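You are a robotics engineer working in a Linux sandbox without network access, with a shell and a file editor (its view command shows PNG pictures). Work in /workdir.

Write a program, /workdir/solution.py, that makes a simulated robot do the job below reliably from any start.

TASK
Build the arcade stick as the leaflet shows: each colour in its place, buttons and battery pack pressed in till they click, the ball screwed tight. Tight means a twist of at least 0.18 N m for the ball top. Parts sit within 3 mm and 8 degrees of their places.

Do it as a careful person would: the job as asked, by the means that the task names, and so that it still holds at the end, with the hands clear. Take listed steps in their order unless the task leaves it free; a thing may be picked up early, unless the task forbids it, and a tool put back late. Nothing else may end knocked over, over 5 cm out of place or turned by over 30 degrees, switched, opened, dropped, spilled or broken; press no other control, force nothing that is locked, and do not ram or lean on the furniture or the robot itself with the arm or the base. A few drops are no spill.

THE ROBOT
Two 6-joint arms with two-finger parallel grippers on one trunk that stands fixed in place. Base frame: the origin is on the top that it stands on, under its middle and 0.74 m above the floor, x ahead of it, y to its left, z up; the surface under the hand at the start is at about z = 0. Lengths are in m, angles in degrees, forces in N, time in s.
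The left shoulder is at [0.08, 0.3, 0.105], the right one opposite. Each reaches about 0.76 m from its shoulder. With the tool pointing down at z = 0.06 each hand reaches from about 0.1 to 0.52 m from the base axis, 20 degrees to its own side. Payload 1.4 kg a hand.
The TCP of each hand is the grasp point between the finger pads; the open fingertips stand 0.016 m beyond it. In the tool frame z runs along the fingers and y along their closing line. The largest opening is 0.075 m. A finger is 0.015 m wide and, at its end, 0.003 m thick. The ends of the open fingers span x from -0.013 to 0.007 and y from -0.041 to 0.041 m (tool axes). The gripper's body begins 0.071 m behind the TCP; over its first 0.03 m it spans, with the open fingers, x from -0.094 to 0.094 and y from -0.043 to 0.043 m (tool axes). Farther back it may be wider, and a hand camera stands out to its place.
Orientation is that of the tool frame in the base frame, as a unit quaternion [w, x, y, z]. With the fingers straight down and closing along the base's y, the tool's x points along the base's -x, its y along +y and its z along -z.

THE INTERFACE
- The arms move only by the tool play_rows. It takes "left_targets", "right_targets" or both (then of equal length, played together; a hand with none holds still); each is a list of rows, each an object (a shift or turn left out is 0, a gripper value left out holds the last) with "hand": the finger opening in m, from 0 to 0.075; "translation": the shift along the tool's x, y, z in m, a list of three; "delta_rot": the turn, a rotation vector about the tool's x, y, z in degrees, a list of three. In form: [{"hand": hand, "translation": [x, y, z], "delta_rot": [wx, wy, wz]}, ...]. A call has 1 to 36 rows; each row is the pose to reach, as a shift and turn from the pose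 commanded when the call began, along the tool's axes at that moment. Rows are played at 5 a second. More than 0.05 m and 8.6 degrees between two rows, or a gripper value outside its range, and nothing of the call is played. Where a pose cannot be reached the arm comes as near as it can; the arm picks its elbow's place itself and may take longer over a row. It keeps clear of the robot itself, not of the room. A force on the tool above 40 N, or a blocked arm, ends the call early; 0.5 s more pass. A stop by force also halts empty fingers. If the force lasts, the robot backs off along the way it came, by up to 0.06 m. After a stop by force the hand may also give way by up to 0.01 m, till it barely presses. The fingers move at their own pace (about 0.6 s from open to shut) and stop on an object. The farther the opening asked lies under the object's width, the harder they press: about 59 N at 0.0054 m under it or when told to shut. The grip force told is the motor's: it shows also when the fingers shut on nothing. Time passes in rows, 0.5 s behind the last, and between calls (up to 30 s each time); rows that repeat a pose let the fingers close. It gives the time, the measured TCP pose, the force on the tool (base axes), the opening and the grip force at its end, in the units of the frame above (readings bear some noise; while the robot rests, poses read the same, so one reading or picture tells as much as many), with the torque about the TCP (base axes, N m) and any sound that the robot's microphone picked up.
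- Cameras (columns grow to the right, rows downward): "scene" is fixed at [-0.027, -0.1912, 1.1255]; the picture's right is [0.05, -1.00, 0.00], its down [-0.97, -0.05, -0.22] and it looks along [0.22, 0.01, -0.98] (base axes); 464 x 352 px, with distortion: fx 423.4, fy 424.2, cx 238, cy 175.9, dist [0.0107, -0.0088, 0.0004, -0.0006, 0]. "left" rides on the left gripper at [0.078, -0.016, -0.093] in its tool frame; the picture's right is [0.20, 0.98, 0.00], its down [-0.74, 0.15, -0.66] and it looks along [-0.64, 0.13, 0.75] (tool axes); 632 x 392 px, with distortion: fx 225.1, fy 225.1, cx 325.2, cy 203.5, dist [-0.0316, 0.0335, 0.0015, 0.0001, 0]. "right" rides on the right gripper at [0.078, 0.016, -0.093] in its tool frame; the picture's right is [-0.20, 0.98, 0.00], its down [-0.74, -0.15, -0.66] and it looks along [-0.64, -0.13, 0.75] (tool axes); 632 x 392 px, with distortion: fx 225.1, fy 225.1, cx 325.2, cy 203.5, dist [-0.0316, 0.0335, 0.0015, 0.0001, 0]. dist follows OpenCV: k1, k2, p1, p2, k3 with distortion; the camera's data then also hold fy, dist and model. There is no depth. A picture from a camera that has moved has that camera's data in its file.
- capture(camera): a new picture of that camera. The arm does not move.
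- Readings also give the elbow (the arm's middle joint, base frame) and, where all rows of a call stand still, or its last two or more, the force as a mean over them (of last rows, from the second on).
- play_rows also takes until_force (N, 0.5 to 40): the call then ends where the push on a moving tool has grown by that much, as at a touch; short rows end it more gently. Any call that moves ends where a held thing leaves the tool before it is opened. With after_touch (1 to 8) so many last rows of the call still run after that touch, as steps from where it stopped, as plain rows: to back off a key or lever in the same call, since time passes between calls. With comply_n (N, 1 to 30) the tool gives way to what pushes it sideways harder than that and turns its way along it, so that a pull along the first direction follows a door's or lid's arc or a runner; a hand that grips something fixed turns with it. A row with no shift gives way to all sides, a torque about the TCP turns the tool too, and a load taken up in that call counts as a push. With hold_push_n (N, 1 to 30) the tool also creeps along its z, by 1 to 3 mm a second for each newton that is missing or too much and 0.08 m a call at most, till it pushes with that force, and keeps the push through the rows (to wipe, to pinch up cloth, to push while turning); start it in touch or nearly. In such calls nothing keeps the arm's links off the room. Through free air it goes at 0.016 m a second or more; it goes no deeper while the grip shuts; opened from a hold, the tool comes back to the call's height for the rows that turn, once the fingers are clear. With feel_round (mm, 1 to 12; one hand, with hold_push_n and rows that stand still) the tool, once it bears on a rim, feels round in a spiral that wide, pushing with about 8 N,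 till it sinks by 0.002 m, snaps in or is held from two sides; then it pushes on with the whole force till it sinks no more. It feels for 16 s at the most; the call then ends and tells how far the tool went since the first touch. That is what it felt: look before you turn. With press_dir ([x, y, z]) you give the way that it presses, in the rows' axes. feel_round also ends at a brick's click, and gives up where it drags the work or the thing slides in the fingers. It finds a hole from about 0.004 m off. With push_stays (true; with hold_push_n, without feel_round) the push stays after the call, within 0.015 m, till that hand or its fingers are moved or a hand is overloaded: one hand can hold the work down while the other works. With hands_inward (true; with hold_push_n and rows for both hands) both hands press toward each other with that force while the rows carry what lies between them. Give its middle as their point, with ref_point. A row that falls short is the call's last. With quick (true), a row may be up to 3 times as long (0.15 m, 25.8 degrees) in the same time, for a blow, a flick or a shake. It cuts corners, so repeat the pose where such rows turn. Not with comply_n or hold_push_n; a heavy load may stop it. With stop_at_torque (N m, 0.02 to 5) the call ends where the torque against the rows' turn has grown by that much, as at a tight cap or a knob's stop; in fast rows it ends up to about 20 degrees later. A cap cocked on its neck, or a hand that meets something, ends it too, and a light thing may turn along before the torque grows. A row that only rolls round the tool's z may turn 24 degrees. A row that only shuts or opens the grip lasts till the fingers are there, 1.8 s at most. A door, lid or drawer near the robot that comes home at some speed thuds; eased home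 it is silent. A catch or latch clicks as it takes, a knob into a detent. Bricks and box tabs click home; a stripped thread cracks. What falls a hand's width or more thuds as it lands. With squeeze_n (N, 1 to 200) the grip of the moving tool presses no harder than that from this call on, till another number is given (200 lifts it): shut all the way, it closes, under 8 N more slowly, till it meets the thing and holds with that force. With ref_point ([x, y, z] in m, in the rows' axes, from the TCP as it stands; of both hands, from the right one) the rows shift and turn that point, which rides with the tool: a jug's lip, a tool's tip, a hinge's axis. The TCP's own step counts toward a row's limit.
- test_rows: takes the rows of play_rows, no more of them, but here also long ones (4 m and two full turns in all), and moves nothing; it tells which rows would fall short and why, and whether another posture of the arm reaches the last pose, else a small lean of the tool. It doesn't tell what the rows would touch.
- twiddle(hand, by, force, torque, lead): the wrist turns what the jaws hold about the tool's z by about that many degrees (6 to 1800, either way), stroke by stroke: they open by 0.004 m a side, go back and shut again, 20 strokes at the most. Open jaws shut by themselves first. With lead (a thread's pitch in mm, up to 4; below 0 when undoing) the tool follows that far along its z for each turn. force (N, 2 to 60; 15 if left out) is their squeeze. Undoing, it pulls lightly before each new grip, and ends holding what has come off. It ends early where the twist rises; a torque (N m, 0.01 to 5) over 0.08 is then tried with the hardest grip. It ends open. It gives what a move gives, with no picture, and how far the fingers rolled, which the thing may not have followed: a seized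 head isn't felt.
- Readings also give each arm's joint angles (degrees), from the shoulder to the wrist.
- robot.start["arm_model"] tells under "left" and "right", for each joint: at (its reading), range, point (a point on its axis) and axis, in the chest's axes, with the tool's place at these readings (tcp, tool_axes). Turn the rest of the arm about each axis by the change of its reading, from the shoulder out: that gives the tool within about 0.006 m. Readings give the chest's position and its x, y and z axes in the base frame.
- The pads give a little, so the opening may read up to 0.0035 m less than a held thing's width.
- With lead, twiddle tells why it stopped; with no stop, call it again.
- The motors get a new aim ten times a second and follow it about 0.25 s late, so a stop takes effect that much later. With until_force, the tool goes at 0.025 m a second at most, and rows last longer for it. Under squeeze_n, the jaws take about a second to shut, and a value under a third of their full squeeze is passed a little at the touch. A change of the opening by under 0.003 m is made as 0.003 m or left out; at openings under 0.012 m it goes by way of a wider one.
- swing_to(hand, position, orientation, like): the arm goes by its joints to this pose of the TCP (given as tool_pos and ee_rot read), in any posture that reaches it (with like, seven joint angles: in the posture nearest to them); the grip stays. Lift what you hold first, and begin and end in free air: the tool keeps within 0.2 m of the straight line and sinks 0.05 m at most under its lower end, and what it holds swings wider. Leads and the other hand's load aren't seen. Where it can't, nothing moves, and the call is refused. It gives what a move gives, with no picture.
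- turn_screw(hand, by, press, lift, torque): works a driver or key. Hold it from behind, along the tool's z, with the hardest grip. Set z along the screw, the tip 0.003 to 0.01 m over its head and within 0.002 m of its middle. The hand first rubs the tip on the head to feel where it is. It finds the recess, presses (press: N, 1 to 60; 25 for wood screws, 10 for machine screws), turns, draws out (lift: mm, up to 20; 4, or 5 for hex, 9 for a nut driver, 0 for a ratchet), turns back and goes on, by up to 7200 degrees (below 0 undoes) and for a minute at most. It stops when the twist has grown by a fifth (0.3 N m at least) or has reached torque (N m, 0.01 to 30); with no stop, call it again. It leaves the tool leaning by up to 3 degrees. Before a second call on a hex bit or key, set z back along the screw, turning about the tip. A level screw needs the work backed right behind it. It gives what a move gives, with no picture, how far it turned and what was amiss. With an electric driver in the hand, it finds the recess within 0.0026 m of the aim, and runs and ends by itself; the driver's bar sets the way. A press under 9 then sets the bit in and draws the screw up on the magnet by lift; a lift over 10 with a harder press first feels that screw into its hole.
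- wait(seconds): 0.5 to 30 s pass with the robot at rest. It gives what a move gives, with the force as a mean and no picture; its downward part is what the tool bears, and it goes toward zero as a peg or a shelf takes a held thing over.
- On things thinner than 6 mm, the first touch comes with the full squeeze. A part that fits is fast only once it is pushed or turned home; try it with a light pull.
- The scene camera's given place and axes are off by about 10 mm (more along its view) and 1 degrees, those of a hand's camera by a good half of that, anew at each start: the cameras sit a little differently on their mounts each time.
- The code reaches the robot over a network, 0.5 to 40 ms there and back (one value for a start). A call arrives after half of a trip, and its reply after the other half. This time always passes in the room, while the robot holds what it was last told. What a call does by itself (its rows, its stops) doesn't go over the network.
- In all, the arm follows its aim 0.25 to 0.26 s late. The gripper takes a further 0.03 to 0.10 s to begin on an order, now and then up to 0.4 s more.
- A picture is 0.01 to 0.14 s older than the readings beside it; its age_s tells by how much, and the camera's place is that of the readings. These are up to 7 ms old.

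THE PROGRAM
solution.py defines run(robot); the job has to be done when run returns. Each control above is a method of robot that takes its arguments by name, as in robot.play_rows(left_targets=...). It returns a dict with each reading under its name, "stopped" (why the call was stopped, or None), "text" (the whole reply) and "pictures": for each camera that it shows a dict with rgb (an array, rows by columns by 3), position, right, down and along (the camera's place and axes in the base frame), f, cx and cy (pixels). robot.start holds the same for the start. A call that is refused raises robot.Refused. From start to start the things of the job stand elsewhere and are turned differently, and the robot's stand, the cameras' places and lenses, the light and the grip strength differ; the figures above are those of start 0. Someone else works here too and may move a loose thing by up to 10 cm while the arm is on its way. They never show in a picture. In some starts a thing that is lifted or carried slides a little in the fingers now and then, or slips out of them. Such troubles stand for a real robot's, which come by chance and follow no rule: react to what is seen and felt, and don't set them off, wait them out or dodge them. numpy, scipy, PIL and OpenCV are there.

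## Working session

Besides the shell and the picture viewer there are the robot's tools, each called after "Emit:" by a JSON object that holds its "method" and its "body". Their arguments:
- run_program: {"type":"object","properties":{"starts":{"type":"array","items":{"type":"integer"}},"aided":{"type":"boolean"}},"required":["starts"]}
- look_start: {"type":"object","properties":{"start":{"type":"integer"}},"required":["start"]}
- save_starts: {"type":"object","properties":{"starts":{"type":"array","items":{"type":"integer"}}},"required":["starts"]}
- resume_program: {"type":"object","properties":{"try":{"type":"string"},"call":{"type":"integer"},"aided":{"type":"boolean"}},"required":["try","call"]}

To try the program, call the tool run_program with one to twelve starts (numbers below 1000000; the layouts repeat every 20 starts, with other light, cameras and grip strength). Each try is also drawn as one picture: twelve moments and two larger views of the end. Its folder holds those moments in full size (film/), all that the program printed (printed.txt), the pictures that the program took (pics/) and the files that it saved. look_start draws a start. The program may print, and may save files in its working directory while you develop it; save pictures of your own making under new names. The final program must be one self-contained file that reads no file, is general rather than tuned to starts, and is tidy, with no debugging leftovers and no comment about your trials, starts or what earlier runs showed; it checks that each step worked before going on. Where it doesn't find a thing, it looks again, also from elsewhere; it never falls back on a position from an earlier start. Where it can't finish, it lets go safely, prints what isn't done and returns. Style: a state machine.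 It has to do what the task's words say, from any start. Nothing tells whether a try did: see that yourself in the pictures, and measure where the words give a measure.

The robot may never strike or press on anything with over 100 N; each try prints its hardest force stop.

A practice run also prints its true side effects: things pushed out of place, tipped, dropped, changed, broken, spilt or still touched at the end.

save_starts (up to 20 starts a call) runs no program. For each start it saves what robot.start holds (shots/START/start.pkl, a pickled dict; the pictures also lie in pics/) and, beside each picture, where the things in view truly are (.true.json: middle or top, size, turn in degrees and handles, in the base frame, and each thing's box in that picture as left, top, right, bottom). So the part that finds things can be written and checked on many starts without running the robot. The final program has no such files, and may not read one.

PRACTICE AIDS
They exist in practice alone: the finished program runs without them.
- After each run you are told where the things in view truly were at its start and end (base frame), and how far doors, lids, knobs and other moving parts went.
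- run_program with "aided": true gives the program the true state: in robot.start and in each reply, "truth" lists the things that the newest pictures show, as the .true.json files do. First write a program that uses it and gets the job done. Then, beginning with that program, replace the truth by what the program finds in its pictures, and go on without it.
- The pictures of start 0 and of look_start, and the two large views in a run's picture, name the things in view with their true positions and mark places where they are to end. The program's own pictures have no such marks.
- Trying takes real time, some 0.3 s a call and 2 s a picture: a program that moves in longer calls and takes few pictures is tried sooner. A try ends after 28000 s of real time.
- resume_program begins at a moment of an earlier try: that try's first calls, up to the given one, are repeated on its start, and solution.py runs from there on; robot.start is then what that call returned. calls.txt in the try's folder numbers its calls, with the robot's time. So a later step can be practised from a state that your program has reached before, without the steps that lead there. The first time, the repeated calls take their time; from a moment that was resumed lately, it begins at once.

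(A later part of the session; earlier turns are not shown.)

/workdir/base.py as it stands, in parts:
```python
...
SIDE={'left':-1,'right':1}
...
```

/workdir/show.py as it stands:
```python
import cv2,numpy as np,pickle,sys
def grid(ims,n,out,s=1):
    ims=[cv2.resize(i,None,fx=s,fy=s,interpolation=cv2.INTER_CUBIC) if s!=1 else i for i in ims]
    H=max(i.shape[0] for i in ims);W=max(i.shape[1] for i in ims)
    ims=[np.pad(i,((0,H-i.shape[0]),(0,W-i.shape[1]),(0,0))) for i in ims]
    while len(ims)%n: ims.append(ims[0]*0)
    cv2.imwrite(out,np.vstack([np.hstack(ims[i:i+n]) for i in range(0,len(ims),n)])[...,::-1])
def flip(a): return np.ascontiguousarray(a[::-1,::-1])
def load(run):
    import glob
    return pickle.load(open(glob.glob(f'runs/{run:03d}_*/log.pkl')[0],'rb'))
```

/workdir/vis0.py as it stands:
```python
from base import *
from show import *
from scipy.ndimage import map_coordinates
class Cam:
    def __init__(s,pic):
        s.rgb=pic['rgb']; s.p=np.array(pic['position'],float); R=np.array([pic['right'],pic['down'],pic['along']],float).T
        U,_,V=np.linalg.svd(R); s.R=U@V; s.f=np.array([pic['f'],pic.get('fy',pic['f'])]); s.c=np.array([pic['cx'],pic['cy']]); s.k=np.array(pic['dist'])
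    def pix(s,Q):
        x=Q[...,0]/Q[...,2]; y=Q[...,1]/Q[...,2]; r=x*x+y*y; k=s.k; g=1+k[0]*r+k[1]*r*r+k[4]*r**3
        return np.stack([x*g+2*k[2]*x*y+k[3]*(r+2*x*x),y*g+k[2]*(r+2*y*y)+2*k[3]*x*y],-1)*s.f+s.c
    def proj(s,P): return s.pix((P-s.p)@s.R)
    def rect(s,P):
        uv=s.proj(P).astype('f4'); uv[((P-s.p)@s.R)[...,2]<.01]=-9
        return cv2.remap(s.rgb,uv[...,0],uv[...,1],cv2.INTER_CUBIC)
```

Emit:
{"method": "run_program", "body": {"starts": [30,50,70], "aided": true}}

```text
start 30: the program ran to its end; ended at 65 s after 71 calls; force stops 0; side effects: none; picture: runs/005_start30/film.png
truly, at the start (base frame, m): arcade stick case middle [0.263, -0.042, 0.044], turned -87.0 degrees; dust cover middle [0.315, 0.162, 0.004], turned -71.0 degrees; lever sleeve middle [0.321, 0.269, 0.011], turned -81.0 degrees; red arcade button middle [0.245, -0.243, 0.014], turned -92.0 degrees; yellow arcade button middle [0.099, 0.126, 0.014], turned -113.0 degrees; green arcade button middle [0.241, -0.299, 0.014], turned -98.0 degrees; blue arcade button middle [0.182, 0.209, 0.014], turned -117.0 degrees; orange arcade button middle [0.118, -0.171, 0.014], turned -61.0 degrees; white arcade button middle [0.372, 0.247, 0.014], turned -76.0 degrees; purple arcade button middle [0.256, 0.216, 0.014], turned -84.0 degrees; pink arcade button middle [0.177, -0.242, 0.014], turned -95.0 degrees; small black button middle [0.353, -0.241, 0.014], turned -106.0 degrees; small black button middle [0.315, -0.34, 0.014], turned -70.0 degrees; battery pack middle [0.386, -0.316, 0.016], turned -105.0 degrees; ball top middle [0.393, 0.186, 0.016], turned -113.0 degrees; folded white t-shirt middle [0.294, 0.42, 0.031], turned -89.0 degrees
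truly, at the end (base frame, m): arcade stick case middle [0.263, -0.042, 0.044], turned -87.0 degrees; red arcade button middle [0.245, -0.243, 0.014], turned -92.0 degrees; yellow arcade button middle [0.099, 0.126, 0.014], turned -113.0 degrees; green arcade button middle [0.241, -0.299, 0.014], turned -98.0 degrees; blue arcade button middle [0.182, 0.209, 0.014], turned -117.0 degrees; orange arcade button middle [0.118, -0.171, 0.014], turned -61.0 degrees; purple arcade button middle [0.256, 0.216, 0.014], turned -84.0 degrees; pink arcade button middle [0.177, -0.242, 0.014], turned -95.0 degrees; small black button middle [0.353, -0.241, 0.014], turned -106.0 degrees; small black button middle [0.315, -0.34, 0.014], turned -70.0 degrees; battery pack middle [0.386, -0.316, 0.016], turned -105.0 degrees; ball top middle [0.393, 0.186, 0.016], turned -113.0 degrees; leaflet middle [0.566, -0.042, 0.133], turned -82.0 degrees; folded white t-shirt middle [0.294, 0.42, 0.031], turned -89.0 degrees; folded yellow t-shirt middle [0.286, 0.412, 0.01], turned -91.0 degrees
6 cmd [0.3917 0.2437 0.07  ] err [ 0.3 -0.2  0.4] [ 0.1 -0.6  0.1] F [-1.4, 0.5, -0.7] op 0.075 0.1  
rows left t 31.9 cmd [0.3917 0.2437 0.07  ] err [-0.5 -0.2  0.8] [ 0.1 -0.7 -0. ] F [-2.9, -0.2, -0.1] op 0.075 0.0  
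rows left t 34.1 cmd [0.321 0.269 0.075] err [0.4 0.1 0.3] [0.2 0.9 0.1] F [0.8, -0.9, 1.7] op 0.075 0.1  
rows left t 35.7 cmd [0.3409 0.2666 0.07  ] err [-0.6  0.2  0.3] [-0.  -0.5  0. ] F [-2.4, 0.9, -1.5] op 0.075 0.1  
rows left t 37.1 cmd [0.3409 0.2666 0.07  ] err [-1.   0.7  0.4] [-0.  -0.8  0. ] F [-3.0, 0.0, -0.7] op 0.075 0.1  
rows left t 39.2 cmd [0.315 0.162 0.075] err [ 0.3  0.1 -1.5] [0.1 1.1 0.2] F [0.4, 0.5, 0.1] op 0.075 0.1  
rows left t 40.8 cmd [0.3326 0.1525 0.07  ] err [ 0.3  0.  -0.7] [-0.7 -0.5  0.2] F [-1.6, 1.1, -0.7] op 0.075 0.0  
rows left t 42.2 cmd [0.3326 0.1525 0.07  ] err [-0.2  0.5  0.9] [-0.6 -0.6  0.2] F [-2.7, 1.5, -0.9] op 0.075 0.1  
rows left t 44.3 cmd [0.393 0.186 0.075] err [ 0.1  2.1 -2.1] [0.8 1.  0.2] F [1.7, -1.1, 0.1] op 0.075 0.1  
rows left t 45.9 cmd [0.4119 0.1795 0.07  ] err [1.9 1.  2.1] [ 0.2 -0.8 -0.1] F [-2.8, 0.3, -2.0] op 0.075 0.0  
rows left t 47.3 cmd [0.4119 0.1795 0.07  ] err [1.2 0.2 2.1] [-0.2 -1.  -0.1] F [-3.6, 1.0, -1.1] op 0.075 0.1  
rows left t 49.0 cmd [0.3  0.3  0.14] err [ 3.7 -0.8 -1.6] [-0.  -0.5 -0. ] F [2.1, -0.2, 0.8] op 0.075 0.1  
rows right t 50.4 cmd [ 0.386 -0.316  0.075] err [2.4 3.2 2.1] [0.3 0.4 0.4] F [0.6, 1.4, 1.9] op 0.0746 0.1  
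rows right t 52.0 cmd [ 0.406 -0.317  0.07 ] err [-0.6  1.3  1. ] [ 0.2 -0.8  0.2] F [-2.8, -0.4, -0.2] op 0.0746 0.1  
rows right t 53.3 cmd [ 0.406 -0.317  0.07 ] err [-0.6  1.5  1.2] [ 0.2 -0.6  0.2] F [-2.8, 0.3, -1.1] op 0.0746 0.1  
rows right t 55.5 cmd [ 0.315 -0.34   0.075] err [0.5 1.8 0.9] [-0.   0.8  0.2] F [0.9, 0.7, 0.9] op 0.0746 0.0  
rows right t 57.1 cmd [ 0.3348 -0.3431  0.07  ] err [-1.   0.8 -1.3] [-0.2 -0.7  0. ] F [-2.3, 0.4, -1.0] op 0.0746 0.1  
rows right t 58.4 cmd [ 0.3348 -0.3431  0.07  ] err [-0.1  0.1  0.4] [-0.  -0.3 -0.1] F [-2.1, 1.2, -1.1] op 0.0746 0.1  
rows right t 59.6 cmd [ 0.3  -0.3   0.14] err [-0.2 -2.3 -3.6] [ 0.1  1.  -0.3] F [-0.5, 0.0, -1.7] op 0.0746 0.1  
rows left t 62.1 cmd [0.3  0.08 0.17] err [ 0.4  2.7 -0.6] [0.6 0.5 1.2] F [1.8, 0.2, 1.1] op 0.075 0.0  
UNREACH [0.36, -0.1, 0.15] [33.28892394 31.95879883 57.7461586  90.29504257 90.          3.28892394]
rows right t 64.9 cmd [ 0.36 -0.1   0.15] err [ 0.1 -0.5  2.1] [ 0.6 -0.8 -0.1] F [-1.8, -1.6, -2.0] op 0.0346 0.1

start 50: the program ran to its end; ended at 64 s after 71 calls; force stops 0; side effects: none; picture: runs/005_start50/film.png
truly, at the start (base frame, m): arcade stick case middle [0.263, -0.042, 0.044], turned -87.0 degrees; dust cover middle [0.315, 0.162, 0.004], turned -71.0 degrees; lever sleeve middle [0.321, 0.269, 0.011], turned -81.0 degrees; red arcade button middle [0.245, -0.243, 0.014], turned -92.0 degrees; yellow arcade button middle [0.099, 0.126, 0.014], turned -113.0 degrees; green arcade button middle [0.241, -0.299, 0.014], turned -98.0 degrees; blue arcade button middle [0.182, 0.209, 0.014], turned -117.0 degrees; orange arcade button middle [0.118, -0.171, 0.014], turned -61.0 degrees; white arcade button middle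 [0.372, 0.247, 0.014], turned -76.0 degrees; purple arcade button middle [0.256, 0.216, 0.014], turned -84.0 degrees; pink arcade button middle [0.177, -0.242, 0.014], turned -95.0 degrees; small black button middle [0.353, -0.241, 0.014], turned -106.0 degrees; small black button middle [0.315, -0.34, 0.014], turned -70.0 degrees; battery pack middle [0.386, -0.316, 0.016], turned -105.0 degrees; ball top middle [0.393, 0.186, 0.016], turned -113.0 degrees; folded white t-shirt middle [0.294, 0.42, 0.031], turned -89.0 degrees
truly, at the end (base frame, m): arcade stick case middle [0.263, -0.042, 0.044], turned -87.0 degrees; dust cover middle [0.315, 0.162, 0.004], turned -71.0 degrees; red arcade button middle [0.245, -0.243, 0.014], turned -92.0 degrees; yellow arcade button middle [0.099, 0.126, 0.014], turned -113.0 degrees; green arcade button middle [0.241, -0.299, 0.014], turned -98.0 degrees; blue arcade button middle [0.182, 0.209, 0.014], turned -117.0 degrees; orange arcade button middle [0.118, -0.171, 0.014], turned -61.0 degrees; purple arcade button middle [0.256, 0.216, 0.014], turned -84.0 degrees; pink arcade button middle [0.177, -0.242, 0.014], turned -95.0 degrees; small black button middle [0.353, -0.241, 0.014], turned -106.0 degrees; small black button middle [0.315, -0.34, 0.014], turned -70.0 degrees; battery pack middle [0.386, -0.316, 0.016], turned -105.0 degrees; ball top middle [0.393, 0.186, 0.016], turned -113.0 degrees; leaflet middle [0.566, -0.042, 0.133], turned -82.0 degrees; folded white t-shirt middle [0.294, 0.42, 0.031], turned -89.0 degrees; folded yellow t-shirt middle [0.286, 0.412, 0.01], turned -91.0 degrees
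] err [-0.3 -0.6  0.9] [ 0.1 -0.6  0.1] F [-2.5, 0.8, -0.3] op 0.0749 0.1  
rows left t 31.3 cmd [0.3917 0.2437 0.07  ] err [-0.  -0.2  1.4] [ 0.  -0.8 -0. ] F [-2.3, 0.8, -1.0] op 0.0749 0.1  
rows left t 33.4 cmd [0.321 0.269 0.075] err [ 0.3  0.1 -0.6] [0.  0.6 0.1] F [1.6, -1.0, 0.7] op 0.0749 0.0  
rows left t 35.0 cmd [0.3409 0.2666 0.07  ] err [ 0.  -0.6 -1.1] [-0.1 -0.7  0. ] F [-2.7, 0.0, -1.0] op 0.0749 0.0  
rows left t 36.3 cmd [0.3409 0.2666 0.07  ] err [-0.2  0.1 -0.1] [ 0.1 -0.6  0. ] F [-0.5, 0.4, -0.4] op 0.0749 0.1  
rows left t 38.4 cmd [0.315 0.162 0.075] err [-1.  -0.6 -0.7] [-0.   1.1  0. ] F [1.5, -0.2, 1.0] op 0.0749 0.2  
rows left t 40.0 cmd [0.3326 0.1525 0.07  ] err [-0.4  0.1  0. ] [-0.8 -0.6  0.1] F [-2.0, -0.3, -1.5] op 0.0749 0.0  
rows left t 41.3 cmd [0.3326 0.1525 0.07  ] err [ 0.1 -0.6  0.6] [-0.7 -0.3  0.1] F [-2.6, 1.7, -0.4] op 0.0749 0.0  
rows left t 43.4 cmd [0.393 0.186 0.075] err [-1.2  0.  -3.3] [ 0.7  1.  -0.2] F [1.1, -0.3, 0.6] op 0.0749 0.0  
rows left t 45.0 cmd [0.4119 0.1795 0.07  ] err [-0.4  0.4  2. ] [-0.1 -0.8 -0.3] F [-1.8, 0.8, -1.0] op 0.0749 0.0  
rows left t 46.3 cmd [0.4119 0.1795 0.07  ] err [-0.   0.4  2.3] [-0.3 -1.  -0.2] F [-3.0, 0.8, -1.7] op 0.0749 0.1  
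rows left t 48.1 cmd [0.3  0.3  0.14] err [ 4.3 -1.  -0.7] [ 0.3 -0.2 -0.1] F [0.2, -0.2, -0.5] op 0.0749 0.0  
rows right t 49.4 cmd [ 0.386 -0.316  0.075] err [0.8 2.2 1.2] [0.3 0.4 0.2] F [1.5, 0.3, 1.0] op 0.0746 0.0  
rows right t 50.9 cmd [ 0.406 -0.317  0.07 ] err [-0.4  1.9  0.5] [ 0.2 -0.6  0.2] F [-2.5, 0.6, -0.7] op 0.0746 0.0  
rows right t 52.2 cmd [ 0.406 -0.317  0.07 ] err [-0.6  1.5  1. ] [ 0.3 -0.9  0.2] F [-2.6, -0.2, -1.1] op 0.0746 0.1  
rows right t 54.4 cmd [ 0.315 -0.34   0.075] err [-0.6  1.2 -0.5] [0.  0.5 0.1] F [1.8, 0.5, 0.9] op 0.0746 0.0  
rows right t 55.9 cmd [ 0.3348 -0.3431  0.07  ] err [-1.2 -0.2 -0.9] [-0.1 -0.3  0. ] F [-2.2, 0.4, -0.8] op 0.0746 0.0  
rows right t 57.3 cmd [ 0.3348 -0.3431  0.07  ] err [-0.6 -0.4 -0.1] [-0.1 -0.4  0.1] F [-2.2, 0.0, -1.1] op 0.0746 0.1  
rows right t 58.4 cmd [ 0.3  -0.3   0.14] err [-0.5 -1.7 -6.3] [-0.   0.7 -0.2] F [2.2, -0.9, -1.3] op 0.0746 0.0  
rows left t 60.9 cmd [0.3  0.08 0.17] err [1.  1.5 0.2] [0.4 0.7 0.9] F [2.6, -1.4, 2.3] op 0.0749 0.1  
UNREACH [0.36, -0.1, 0.15] [33.28892394 31.95879883 57.7461586  90.29504257 90.          3.28892394]
rows right t 63.7 cmd [ 0.36 -0.1   0.15] err [-0.6  0.   1.5] [ 0.6 -0.5  0.3] F [-1.9, -0.2, -0.7] op 0.034 0.1

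start 70: the program ran to its end; ended at 64 s after 71 calls; force stops 0; side effects: none; picture: runs/005_start70/film.png
truly, at the start (base frame, m): arcade stick case middle [0.263, -0.042, 0.044], turned -87.0 degrees; dust cover middle [0.315, 0.162, 0.004], turned -71.0 degrees; lever sleeve middle [0.321, 0.269, 0.011], turned -81.0 degrees; red arcade button middle [0.245, -0.243, 0.014], turned -92.0 degrees; yellow arcade button middle [0.099, 0.126, 0.014], turned -113.0 degrees; green arcade button middle [0.241, -0.299, 0.014], turned -98.0 degrees; blue arcade button middle [0.182, 0.209, 0.014], turned -117.0 degrees; orange arcade button middle [0.118, -0.171, 0.014], turned -61.0 degrees; white arcade button middle [0.372, 0.247, 0.014], turned -76.0 degrees; purple arcade button middle [0.256, 0.216, 0.014], turned -84.0 degrees; pink arcade button middle [0.177, -0.242, 0.014], turned -95.0 degrees; small black button middle [0.353, -0.241, 0.014], turned -106.0 degrees; small black button middle [0.315, -0.34, 0.014], turned -70.0 degrees; battery pack middle [0.386, -0.316, 0.016], turned -105.0 degrees; ball top middle [0.393, 0.186, 0.016], turned -113.0 degrees; folded white t-shirt middle [0.294, 0.42, 0.031], turned -89.0 degrees
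truly, at the end (base frame, m): arcade stick case middle [0.263, -0.042, 0.044], turned -87.0 degrees; red arcade button middle [0.245, -0.243, 0.014], turned -92.0 degrees; yellow arcade button middle [0.099, 0.126, 0.014], turned -113.0 degrees; green arcade button middle [0.241, -0.299, 0.014], turned -98.0 degrees; blue arcade button middle [0.182, 0.209, 0.014], turned -117.0 degrees; orange arcade button middle [0.118, -0.171, 0.014], turned -61.0 degrees; purple arcade button middle [0.256, 0.216, 0.014], turned -84.0 degrees; pink arcade button middle [0.177, -0.242, 0.014], turned -95.0 degrees; small black button middle [0.353, -0.241, 0.014], turned -106.0 degrees; small black button middle [0.315, -0.34, 0.014], turned -70.0 degrees; battery pack middle [0.386, -0.316, 0.016], turned -105.0 degrees; ball top middle [0.393, 0.186, 0.016], turned -113.0 degrees; leaflet middle [0.566, -0.042, 0.133], turned -82.0 degrees; folded white t-shirt middle [0.294, 0.42, 0.031], turned -89.0 degrees; folded yellow t-shirt middle [0.286, 0.412, 0.01], turned -91.0 degrees
] err [-0.3  0.7  0.2] [ 0.  -0.6 -0. ] F [-2.3, 0.2, -1.6] op 0.075 0.1  
rows left t 31.8 cmd [0.3917 0.2437 0.07  ] err [-0.5  0.4  1.3] [-0.1 -0.8 -0.1] F [-0.4, -0.2, -0.2] op 0.075 0.0  
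rows left t 33.9 cmd [0.321 0.269 0.075] err [ 0.2 -0.5  0.4] [ 0.1  0.8 -0.1] F [1.2, -0.9, 1.1] op 0.075 0.1  
rows left t 35.4 cmd [0.3409 0.2666 0.07  ] err [ 0.9  0.6 -0.5] [-0.  -0.9  0. ] F [-1.2, 0.0, -0.7] op 0.075 0.0  
rows left t 36.9 cmd [0.3409 0.2666 0.07  ] err [-0.4  0.3  0.1] [ 0.1 -0.7  0. ] F [-1.6, 0.2, -0.9] op 0.075 0.0  
rows left t 39.0 cmd [0.315 0.162 0.075] err [-1.2  0.6  0.1] [-0.3  1.1  0.1] F [1.7, -0.1, 1.7] op 0.075 0.1  
rows left t 40.5 cmd [0.3326 0.1525 0.07  ] err [-0.8 -0.8  1. ] [-0.7 -0.4 -0. ] F [-1.1, 0.6, -1.1] op 0.075 0.0  
rows left t 41.9 cmd [0.3326 0.1525 0.07  ] err [-0.9  0.1  0.4] [-0.6 -0.4 -0.1] F [-2.4, 1.8, -1.6] op 0.075 0.1  
rows left t 44.0 cmd [0.393 0.186 0.075] err [ 0.4  0.  -2.5] [ 0.6  0.9 -0. ] F [2.1, -0.7, 0.2] op 0.075 0.0  
rows left t 45.5 cmd [0.4119 0.1795 0.07  ] err [-0.6  0.4  1.3] [-0.  -0.7 -0.1] F [-1.9, 0.1, -1.2] op 0.075 0.1  
rows left t 46.8 cmd [0.4119 0.1795 0.07  ] err [ 0.5 -0.9  1.8] [-0.3 -1.  -0.2] F [-3.2, 1.0, -1.1] op 0.075 0.2  
rows left t 48.6 cmd [0.3  0.3  0.14] err [ 5.7  1.9 -2.8] [ 0.2 -0.2  0.1] F [2.2, -0.6, 1.0] op 0.075 0.2  
rows right t 49.9 cmd [ 0.386 -0.316  0.075] err [-0.2  1.9  1.8] [-0.   0.2  0.3] F [1.0, 0.5, 0.4] op 0.0746 0.0  
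rows right t 51.4 cmd [ 0.406 -0.317  0.07 ] err [-1.1  0.9 -0.4] [-0.  -0.5  0.2] F [-2.3, 0.0, -1.6] op 0.0746 0.1  
rows right t 52.8 cmd [ 0.406 -0.317  0.07 ] err [-0.3  0.8  1.4] [ 0.1 -0.9  0.2] F [-1.8, -0.5, -0.7] op 0.0746 0.0  
rows right t 54.9 cmd [ 0.315 -0.34   0.075] err [ 0.8 -1.   1.1] [-0.2  0.6 -0.4] F [1.8, 1.0, 1.2] op 0.0746 0.0  
rows right t 56.4 cmd [ 0.3348 -0.3431  0.07  ] err [-1.3 -0.6 -1.5] [-0.2 -0.4 -0.1] F [-1.5, 1.7, -0.5] op 0.0746 0.1  
rows right t 57.8 cmd [ 0.3348 -0.3431  0.07  ] err [-0.8 -0.3 -0.4] [-0.2 -0.7 -0. ] F [-1.5, 0.7, -1.2] op 0.0746 0.1  
rows right t 58.9 cmd [ 0.3  -0.3   0.14] err [-0.3 -1.4 -6.1] [-0.   0.9 -0.3] F [-0.1, -0.1, -1.3] op 0.0746 0.1  
rows left t 61.5 cmd [0.3  0.08 0.17] err [ 2.1  1.3 -0.6] [0.5 0.7 0.8] F [2.5, -1.7, 2.6] op 0.075 0.1  
UNREACH [0.36, -0.1, 0.15] [33.28892394 31.95879883 57.7461586  90.29504257 90.          3.28892394]
rows right t 64.2 cmd [ 0.36 -0.1   0.15] err [0.2 0.  2.8] [ 0.6 -0.5 -0.1] F [-1.3, -0.9, -0.3] op 0.0346 0.1
```

```bash
cd /workdir; cat >> show.py <<'EOF'
def loads(run,st):
    return pickle.load(open(f'runs/{run:03d}_start{st}/log.pkl','rb'))
EOF
python3 -c "
from vis0 import *
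out=[]
for st in (30,50,70):
    L=loads(5,st); T={t['name']:t for t in L[0]['r']['truth']}; seen=set()
    for e in L:
        if e['kind']=='cap' and e['tag'] in T and e['tag'] not in seen:
            seen.add(e['tag']); c=Cam(e['pic']); u=c.proj(np.array(T[e['tag']]['centre']))
            im=cv2.getRectSubPix(c.rgb,(100,100),tuple(u)); out.append(flip((255*(im/255)**.7).astype('u1')))
grid(out,6,'v/a.png',3)
L=loads(5,50); F=[flip(e['pic']['rgb']) for e in L if e['kind']=='cap' and e['tag'] in('finger','grip')]
grid([F[i] for i in (0,1,5,4,12,13)],3,'v/b.png',.8)
"
```

```text
(no output)
```

View /workdir/v/a.png

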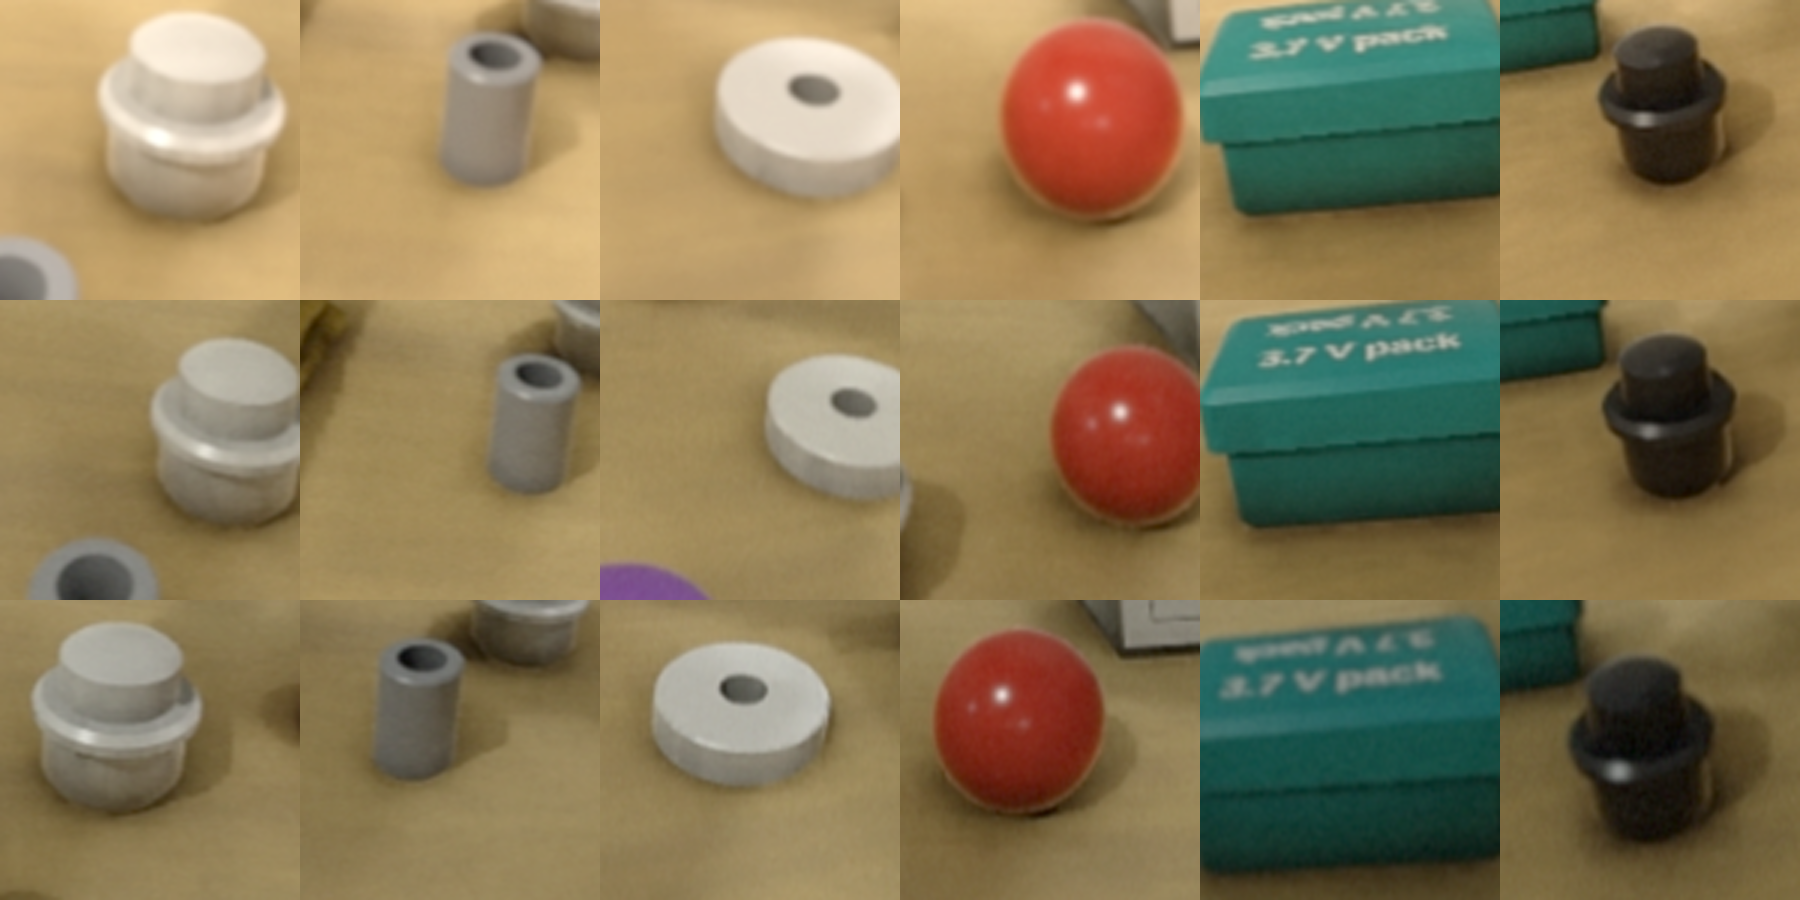

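View /workdir/v/b.png

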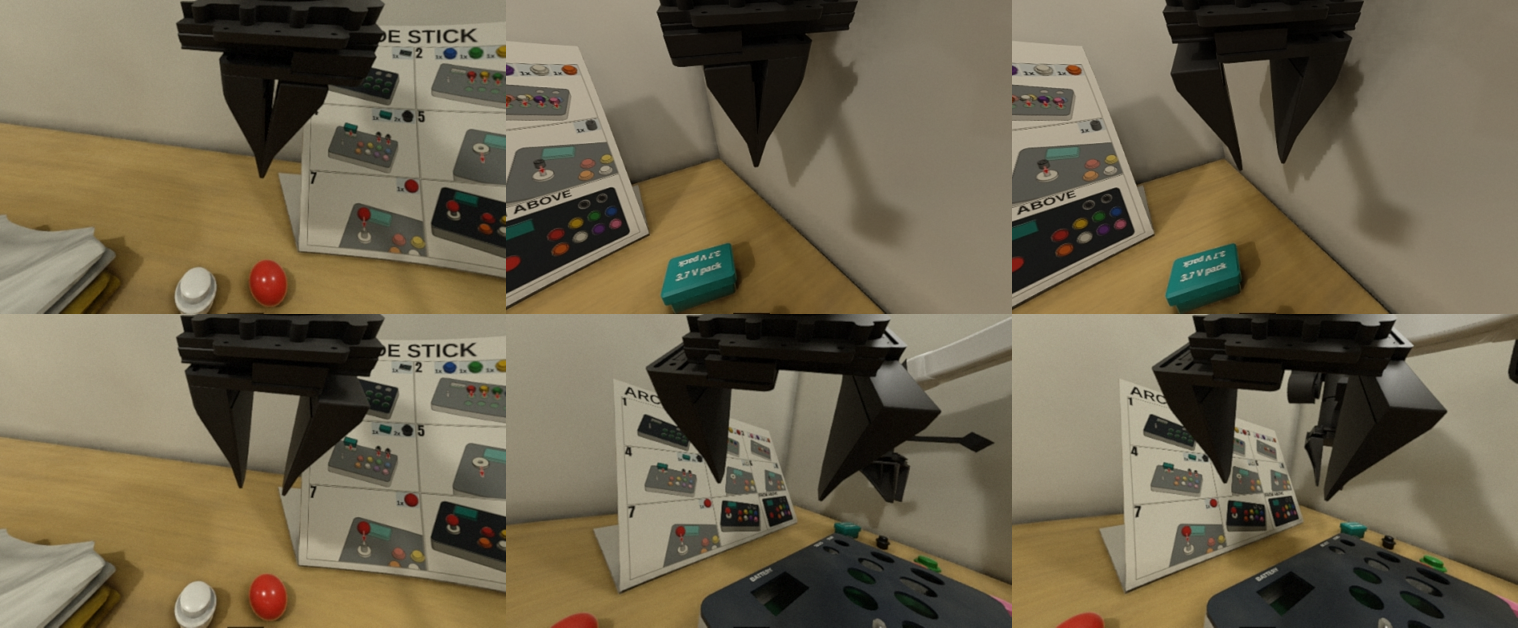

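```bash
cd /workdir && python3 -c "
from vis0 import *
L=loads(5,30); F=[e for e in L if e['kind']=='cap' and e['tag'] in('finger',)]
print([(e['c'],e['r'][e['c']+'_opening']) for e in F])
out=[]
for i in (1,5,11):
    im=F[i]['pic']['rgb'][150:392,130:560]; out.append(cv2.resize((255*(im/255)**.45).astype('u1'),None,fx=2.2,fy=2.2,interpolation=cv2.INTER_CUBIC))
L=loads(5,70); e=[e for e in L if e['kind']=='cap' and e['tag'] in('grip',)][0]
im=e['pic']['rgb'][120:392,0:300]; out.append(flip(cv2.resize((255*(im/255)**.45).astype('u1'),None,fx=1.95,fy=1.95,interpolation=cv2.INTER_CUBIC)))
grid(out,2,'v/a.png')
"
```

```text
[('left', 0.0), ('right', 0.0), ('left', 0.015), ('right', 0.015), ('left', 0.03), ('right', 0.03), ('left', 0.0449), ('right', 0.0449), ('left', 0.0601), ('right', 0.0596), ('left', 0.075), ('right', 0.0739)]
```

View /workdir/v/a.png

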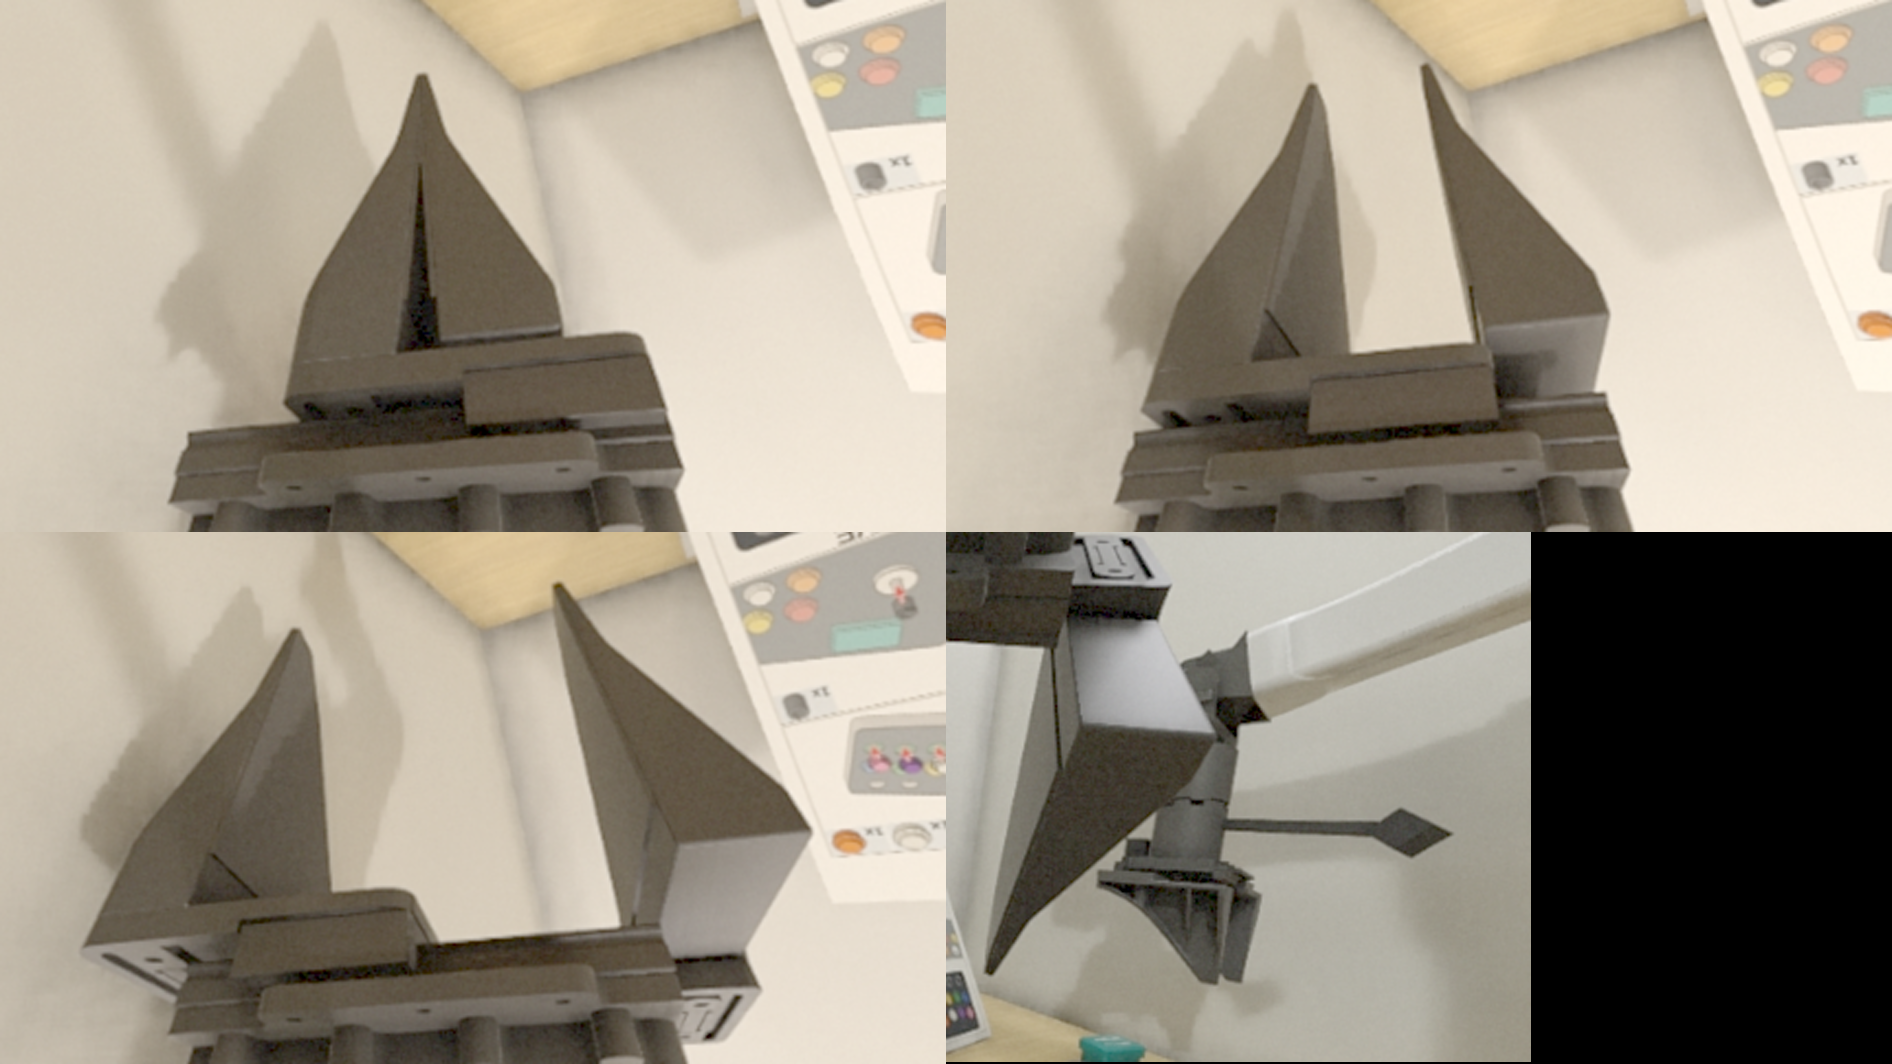

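```bash
cd /workdir && cat > ba2.py <<'EOF'
from vis0 import *
from scipy.optimize import least_squares
from scipy.ndimage import gaussian_filter1d
np.set_printoptions(suppress=True,linewidth=200)
def nominal(h):
    s=SIDE[h]; R=np.array([[-.2*s,.98,0],[-.7395,-.151*s,-.656],[-.643,-.1325*s,.754]]).T; U,_,V=np.linalg.svd(R); return U@V,np.array([.0776,.016*s,-.0938])
groups=[]
for st in(30,50,70):
    L=loads(5,st)
    for h in SIDE: groups.append((h,[(e['pic'],e['r'][h+'_opening']) for e in L if e['kind']=='cap' and e['tag']=='finger' and e['c']==h]))
for i in range(20):
    d=pickle.load(open(f'shots/{i}/start.pkl','rb'))
    for h in SIDE: groups.append((h,[(d['pictures'][h],d[h+'_opening'])]))
c=Cam(groups[1][1][0][0]); R,p=nominal('right')
V0=[]
for a,b in(((265,194.1),(383.2,173.6)),((249,226),(405.5,201.4)),((193.6,287.7),(486,268)),((271.8,208.2),(382.3,187.7)),((280,312.7),(412,328.6))):
    f=lambda v:np.r_[c.pix((v*[1,-1,1]-[0,.037,0]-p)@R)-a,c.pix((v+[0,.037,0]-p)@R)-b]
    s=least_squares(f,np.zeros(3)); print((s.x*1e3).round(1),s.fun.round(1))
# x0,z0,y1, knee3, shoulder3, x4,z4, x5 (z5=-25)
g=np.array([6,16,1.5, 7,6,-4, 9,22,-42, -4,16, -50.])
def verts(g): return np.array([[g[0],0,g[1]],[g[0],g[2],g[1]],g[3:6],g[6:9],[g[9],0,g[10]],[g[11],0,-25]])/1e3
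ED=[(0,1,2,.3,.7),(1,2,8,.1,.8),(2,3,10,.12,.85),(4,0,4,.2,.8),(5,4,14,.15,.95)]
def model(g,o,h):
    V=verts(g); P=[];T=[];S=[];K=[]
    for s in(-1,1):
        W=(V+[0,o/2,0])*[1,s,1]
        for k,(a,b,n,t0,t1) in enumerate(ED):
            if k>=3 and o/2-s*.016*SIDE[h]<.008: continue
            if k==0 and o<.005: pass
            t=np.linspace(t0,t1,n)[:,None]; P.append(W[a]*(1-t)+W[b]*t); T.append(np.tile(W[b]-W[a],(n,1))); S+=[s]*n;K+=[k]*n
    return np.vstack(P),np.vstack(T),np.array(S),np.array(K)
def cam(h,x):
    R,p=nominal(h); return Rot.from_rotvec(x[:3]).as_matrix()@R,p+x[3:]
G=[dict(h=h,x=np.zeros(6),v=[dict(c=Cam(p),o=o,im=np.sqrt(cv2.GaussianBlur(p['rgb'].astype('f4'),(0,0),.6).mean(2)+5)) for p,o in vs]) for h,vs in groups]
def meas(G,v,g,Lp):
    P,T,S,K=model(g,v['o'],G['h']); R,p=cam(G['h'],G['x']); c=v['c']; uv=c.pix((P-p)@R); tt=c.pix((P+1e-3*T-p)@R)-uv; tt/=np.linalg.norm(tt,axis=1)[:,None]
    n=np.c_[tt[:,1],-tt[:,0]]*S[:,None]
    d=np.arange(-Lp-2,Lp+2.1,.5); Q=(uv[:,None]+d[None,:,None]*n[:,None]).astype('f4'); pr=cv2.remap(v['im'],Q[...,0],Q[...,1],cv2.INTER_LINEAR,borderMode=cv2.BORDER_REPLICATE)
    s=gaussian_filter1d(pr,1.2,axis=1,order=1)[:,4:-4]; d=d[4:-4]; s=np.maximum(s,0)
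    j=(s*np.exp(-d**2/(2*Lp**2))).argmax(1).clip(1,len(d)-2); i=np.arange(len(P)); a,b,cc=s[i,j-1],s[i,j],s[i,j+1]; off=d[j]+.5*np.clip((a-cc)/(2*(a-2*b+cc)-1e-9),-1,1)
    ok=b>.2; return np.where(ok)[0],(uv+off[:,None]*n)[ok],n[ok]
def res(G,x,g):
    R,p=cam(G['h'],x); return np.concatenate([((v['c'].pix((model(g,v['o'],G['h'])[0][v['ob'][0]]-p)@R)-v['ob'][1])*v['ob'][2]).sum(1) for v in G['v']])
def fit(Gs,Ls):
  for k in Gs:
    for Lp in Ls:
        for v in k['v']: v['ob']=meas(k,v,g,Lp)
        s=least_squares(lambda x:np.r_[res(k,x,g),x[:3]/.008*.5,x[3:]/.003*.5],k['x'],loss='cauchy',f_scale=max(Lp/4,.6),x_scale=.001); k['x']=s.x; k['e']=np.median(abs(s.fun)); k['n']=len(s.fun)
fit(G[:6],(16,12,8))
for it in range(4):
    for k in G[:6]:
        for v in k['v']: v['ob']=meas(k,v,g,8 if it<2 else 3)
    def F(z): return np.concatenate([np.r_[res(k,z[12+6*i:18+6*i],z[:12]),z[12+6*i:15+6*i]/.008*.5,z[15+6*i:18+6*i]/.003*.5] for i,k in enumerate(G[:6])]+[[(z[1]-16)*5]])
    s=least_squares(F,np.r_[g,np.concatenate([k['x'] for k in G[:6]])],loss='soft_l1',f_scale=.6,x_scale='jac',max_nfev=20); g=s.x[:12]
    for i,k in enumerate(G[:6]): k['x']=s.x[12+6*i:18+6*i]
    print(g.round(2),np.median(abs(s.fun)))
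fit(G,(16,10,6,3,3))
for k in G: print(k['h'],np.degrees(k['x'][:3]).round(2),(k['x'][3:]*1e3).round(1),round(k['e'],2),k['n'])
X=np.array([k['x'] for k in G if k['e']<.3]); print(np.median(X,0)*[57,57,57,1e3,1e3,1e3],X.std(0)*[57,57,57,1e3,1e3,1e3])
k=G[1];out=[]
for v in(k['v'][2],k['v'][5]):
    im=cv2.resize(v['c'].rgb[150:330,180:500],None,fx=3,fy=3,interpolation=cv2.INTER_CUBIC); R,p=cam(k['h'],k['x'])
    for u in v['c'].pix((model(g,v['o'],k['h'])[0]-p)@R): cv2.circle(im,tuple(np.round((u-[180,150])*3+1).astype(int)),1,(255,0,0),-1)
    out.append(im)
grid(out,2,'v/a.png')
EOF
python3 ba2.py
```

```text
[ 8.1 -4.6  3.9] [-0.1 -0.5  0.1  0.4]
[  3.5   2.  -14.6] [-0.1 -0.8  0.1  0.7]
[ -4.6  23.4 -45. ] [ 0.7  6.4 -0.6 -5.4]
[-0.4 -5.6  2.3] [-0.2 -1.6  0.2  1.5]
[-50.4  -1.3 -43.8] [  1.1  13.8  -1.1 -12.8]
[  7.19  16.14   2.29   8.64   7.09 -11.84   9.92  18.63 -39.74  -4.36  16.44 -28.75] 0.358653389453806
[  5.81  15.96   2.32   7.03   6.71 -11.56   7.01  12.49 -25.71  -6.22  16.43 -35.07] 0.3704309943371853
[  5.27  16.03   2.32   6.09   6.83 -11.45   6.69  -4.56  16.48  -6.77  16.67 -36.13] 0.3035934861055662
[  5.04  16.     2.25   6.46  12.96 -46.81   4.62 -46.85 136.06  -6.97  16.81 -36.7 ] 0.3136689166513751
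left [-0.05  2.24 -0.13] [-6.1  5.1  7.2] 0.36 249
right [-0.84  2.99  0.3 ] [ 2.5  1.9 -9.7] 0.42 268
left [-0.76  3.16 -0.6 ] [ -4.1  11.1 -10.6] 0.43 269
right [-0.63  2.47 -0.22] [ 0.6  2.6 -5. ] 0.43 264
left [-0.18  2.07 -0.21] [ -5.5 -10.3  -4.3] 0.4 256
right [-0.24  2.37 -0.02] [-6.9 -4.3  5.1] 0.41 254
left [ 0.36  0.23 -0.04] [-1.1 -0.2  6.4] 0.21 58
right [-0.42  0.2  -0.09] [-1.   1.   1.6] 0.26 51
left [ 0.08  0.21 -0.04] [-5.7  4.6  8.3] 0.26 59
right [-0.47  0.08  0.24] [ 0.  -0.1 -4.7] 0.24 44
left [ 0.05  0.24 -0.  ] [2.4 2.3 9.4] 0.27 59
right [-1.08  0.01  0.14] [4.  2.5 3.2] 0.22 52
left [0.05 0.16 0.1 ] [-6.9  1.9  7.9] 0.24 59
right [-0.68 -0.3   0.34] [-11.1  -5.4  13.5] 0.35 58
left [0.56 0.03 0.16] [-7.6 -1.3 12.4] 0.3 58
right [1.42 2.54 5.54] [  1.6  16.7 -25.1] 0.47 48
left [ 0.41 -0.05 -0.06] [-4.1 -0.7 -3.7] 0.32 58
right [-0.89 -0.   -0.1 ] [-0.7 -1.   2.6] 0.19 43
left [ 0.08 -0.22  0.25] [-1.7 -4.7  0.8] 0.32 59
right [-0.47  0.15  0.14] [ 1.7 -4.1 -0.9] 0.21 60
left [ 0.19  0.1  -0.18] [2.1 2.6 3.1] 0.2 60
right [-0.34  0.13  0.08] [-0.4 -3.7 -7. ] 0.25 59
left [0.39 0.06 0.02] [ 0.7 -2.7 -0.3] 0.2 58
right [-0.07  5.29  0.  ] [-6.3 -1.9 -1.8] 0.23 39
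left [ 0.22  0.23 -0.28] [-5.2  5.8  6.9] 0.22 60
right [-0.38  0.49 -0.07] [ 1.9 -9.2  1.8] 0.22 53
left [ 0.15 -0.17  0.33] [-4.7  0.9 10.6] 0.21 58
right [-0.83 -0.45  0.06] [1.7 1.8 0.6] 0.23 48
left [ 0.47 -0.1  -0.35] [-5.8  2.8  0.7] 0.31 60
right [-2.53  3.75  0.41] [ -6.2   1.4 -18.4] 0.41 58
left [ 0.21 -0.04 -0.13] [-4.1 -1.   8.8] 0.31 58
right [ 0.47  4.44 -0.03] [-11.6  -3.5  -2.1] 0.36 55
left [0.26 0.12 0.12] [-5.4  7.7 11.8] 0.22 60
right [-0.27 -0.03  0.09] [-8.4 -3.7  4.1] 0.24 58
left [ 0.3  0.2 -0.1] [0.7 2.1 3.5] 0.24 59
right [ 0.    0.03 -0.26] [-8.9 -6.2  8.2] 0.31 58
left [ 0.69  0.12 -0.2 ] [-2.9  2.5  8.8] 0.33 59
right [-0.89 -0.04  0.41] [-3.4 -0.6 -2. ] 0.33 56
left [ 1.15 -0.22 -0.19] [-0.7  0.2 -6.5] 0.25 59
right [-0.33  2.58 -0.72] [-7.1  1.3  5.8] 0.31 55
left [0.31 0.19 0.03] [2.2 3.5 2.6] 0.27 60
right [-1.86  2.69 -0.2 ] [-8.1 -5.1 -7. ] 0.33 50
left [0.33 0.02 0.1 ] [-4.2  1.1  3.6] 0.27 58
right [-1.49  0.22  0.07] [-0.4  4.3  3.9] 0.3 55
left [0.39 0.04 0.03] [-4.8  1.5  9.8] 0.25 59
right [ 1.06 12.06  1.1 ] [-21.5   4.1 -18.4] 0.5 39
[ 0.06682852  0.12800487  0.02886385 -0.72308978  1.02321654  3.3266579 ] [0.56061976 1.00993386 0.13248985 3.56136483 3.46490258 5.14653439]
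```

```bash
cd /workdir && python3 - <<'EOF'
import re
s=open('ba2.py').read()
s=s.replace("g=np.array([6,16,1.5, 7,6,-4, 9,22,-42, -4,16, -50.])","g=np.array([7,0,2.3, 8,7,-11.5, 9,19,0, -4,-45,0.])")
s=s.replace("np.array([[g[0],0,g[1]],[g[0],g[2],g[1]],g[3:6],g[6:9],[g[9],0,g[10]],[g[11],0,-25]])","np.array([[g[0],g[1],16],[g[0],g[2],16],g[3:6],[g[6],g[7],-40],[g[9],g[8],16],[g[10],g[11],-25]])")
s=s.replace("[[(z[1]-16)*5]]","[[(z[0]-7)*5]]").replace("range(4):","range(7):").replace("8 if it<2 else 3","8 if it<4 else 3")
s=s.replace("for k in G: print(","for k in G[:6]: print(")
s=s.replace("fit(G[:6],(16,12,8))","fit(G[:6],(24,16,12,8))").replace("fit(G,(16,10,6,3,3))","fit(G,(24,16,10,6,3,3))")
open('ba2.py','w').write(s)
EOF
python3 ba2.py
```

```text
[ 8.1 -4.6  3.9] [-0.1 -0.5  0.1  0.4]
[  3.5   2.  -14.6] [-0.1 -0.8  0.1  0.7]
[ -4.6  23.4 -45. ] [ 0.7  6.4 -0.6 -5.4]
[-0.4 -5.6  2.3] [-0.2 -1.6  0.2  1.5]
[-50.4  -1.3 -43.8] [  1.1  13.8  -1.1 -12.8]
[  6.99  -0.01   2.32   7.63   6.92 -11.38   8.15  18.53  -0.21  -5.05 -41.86   1.89] 0.2479527344355698
[  6.99  -0.05   2.31   7.58   6.92 -11.31   8.15  18.53  -0.19  -5.14 -42.94   1.95] 0.24752699156984997
[  6.99  -0.05   2.31   7.58   6.93 -11.3    8.15  18.53  -0.19  -5.17 -42.87   1.94] 0.24521417306328405
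[  6.99  -0.05   2.3    7.58   6.93 -11.3    8.15  18.53  -0.19  -5.17 -42.88   1.94] 0.2459241217456743
[  6.99  -0.02   2.34   7.72   6.92 -11.49   8.34  18.4   -0.12  -5.19 -41.25   1.63] 0.2366819473526379
[  6.99   0.     2.36   7.75   6.92 -11.53   8.37  18.39  -0.11  -5.15 -41.34   1.64] 0.23804008544046562
[  6.99   0.     2.35   7.75   6.92 -11.54   8.36  18.39  -0.12  -5.15 -41.31   1.63] 0.23644159641112839
left [0.26 0.4  0.36] [-1.   6.4  9.5] 0.25 375
right [-0.78 -0.11 -0.24] [10.5  1.2 -4.9] 0.23 377
left [-0.42  0.13 -0.36] [ 3.6 12.1 -6.2] 0.21 382
right [-0.7  -0.04 -0.83] [ 7.4  1.5 -1.4] 0.23 377
left [-0.33 -0.16  0.43] [ 1.  -9.7 -1.3] 0.24 378
right [-0.28  0.16 -0.43] [-1.1 -4.9  8. ] 0.22 376
[-0.05703302 -0.28049516  0.05489442 -0.29934749  0.69647913  4.1015964 ] [ 0.86584992  4.88447932  0.71831972  9.43652026  4.50268202 10.21421706]
```

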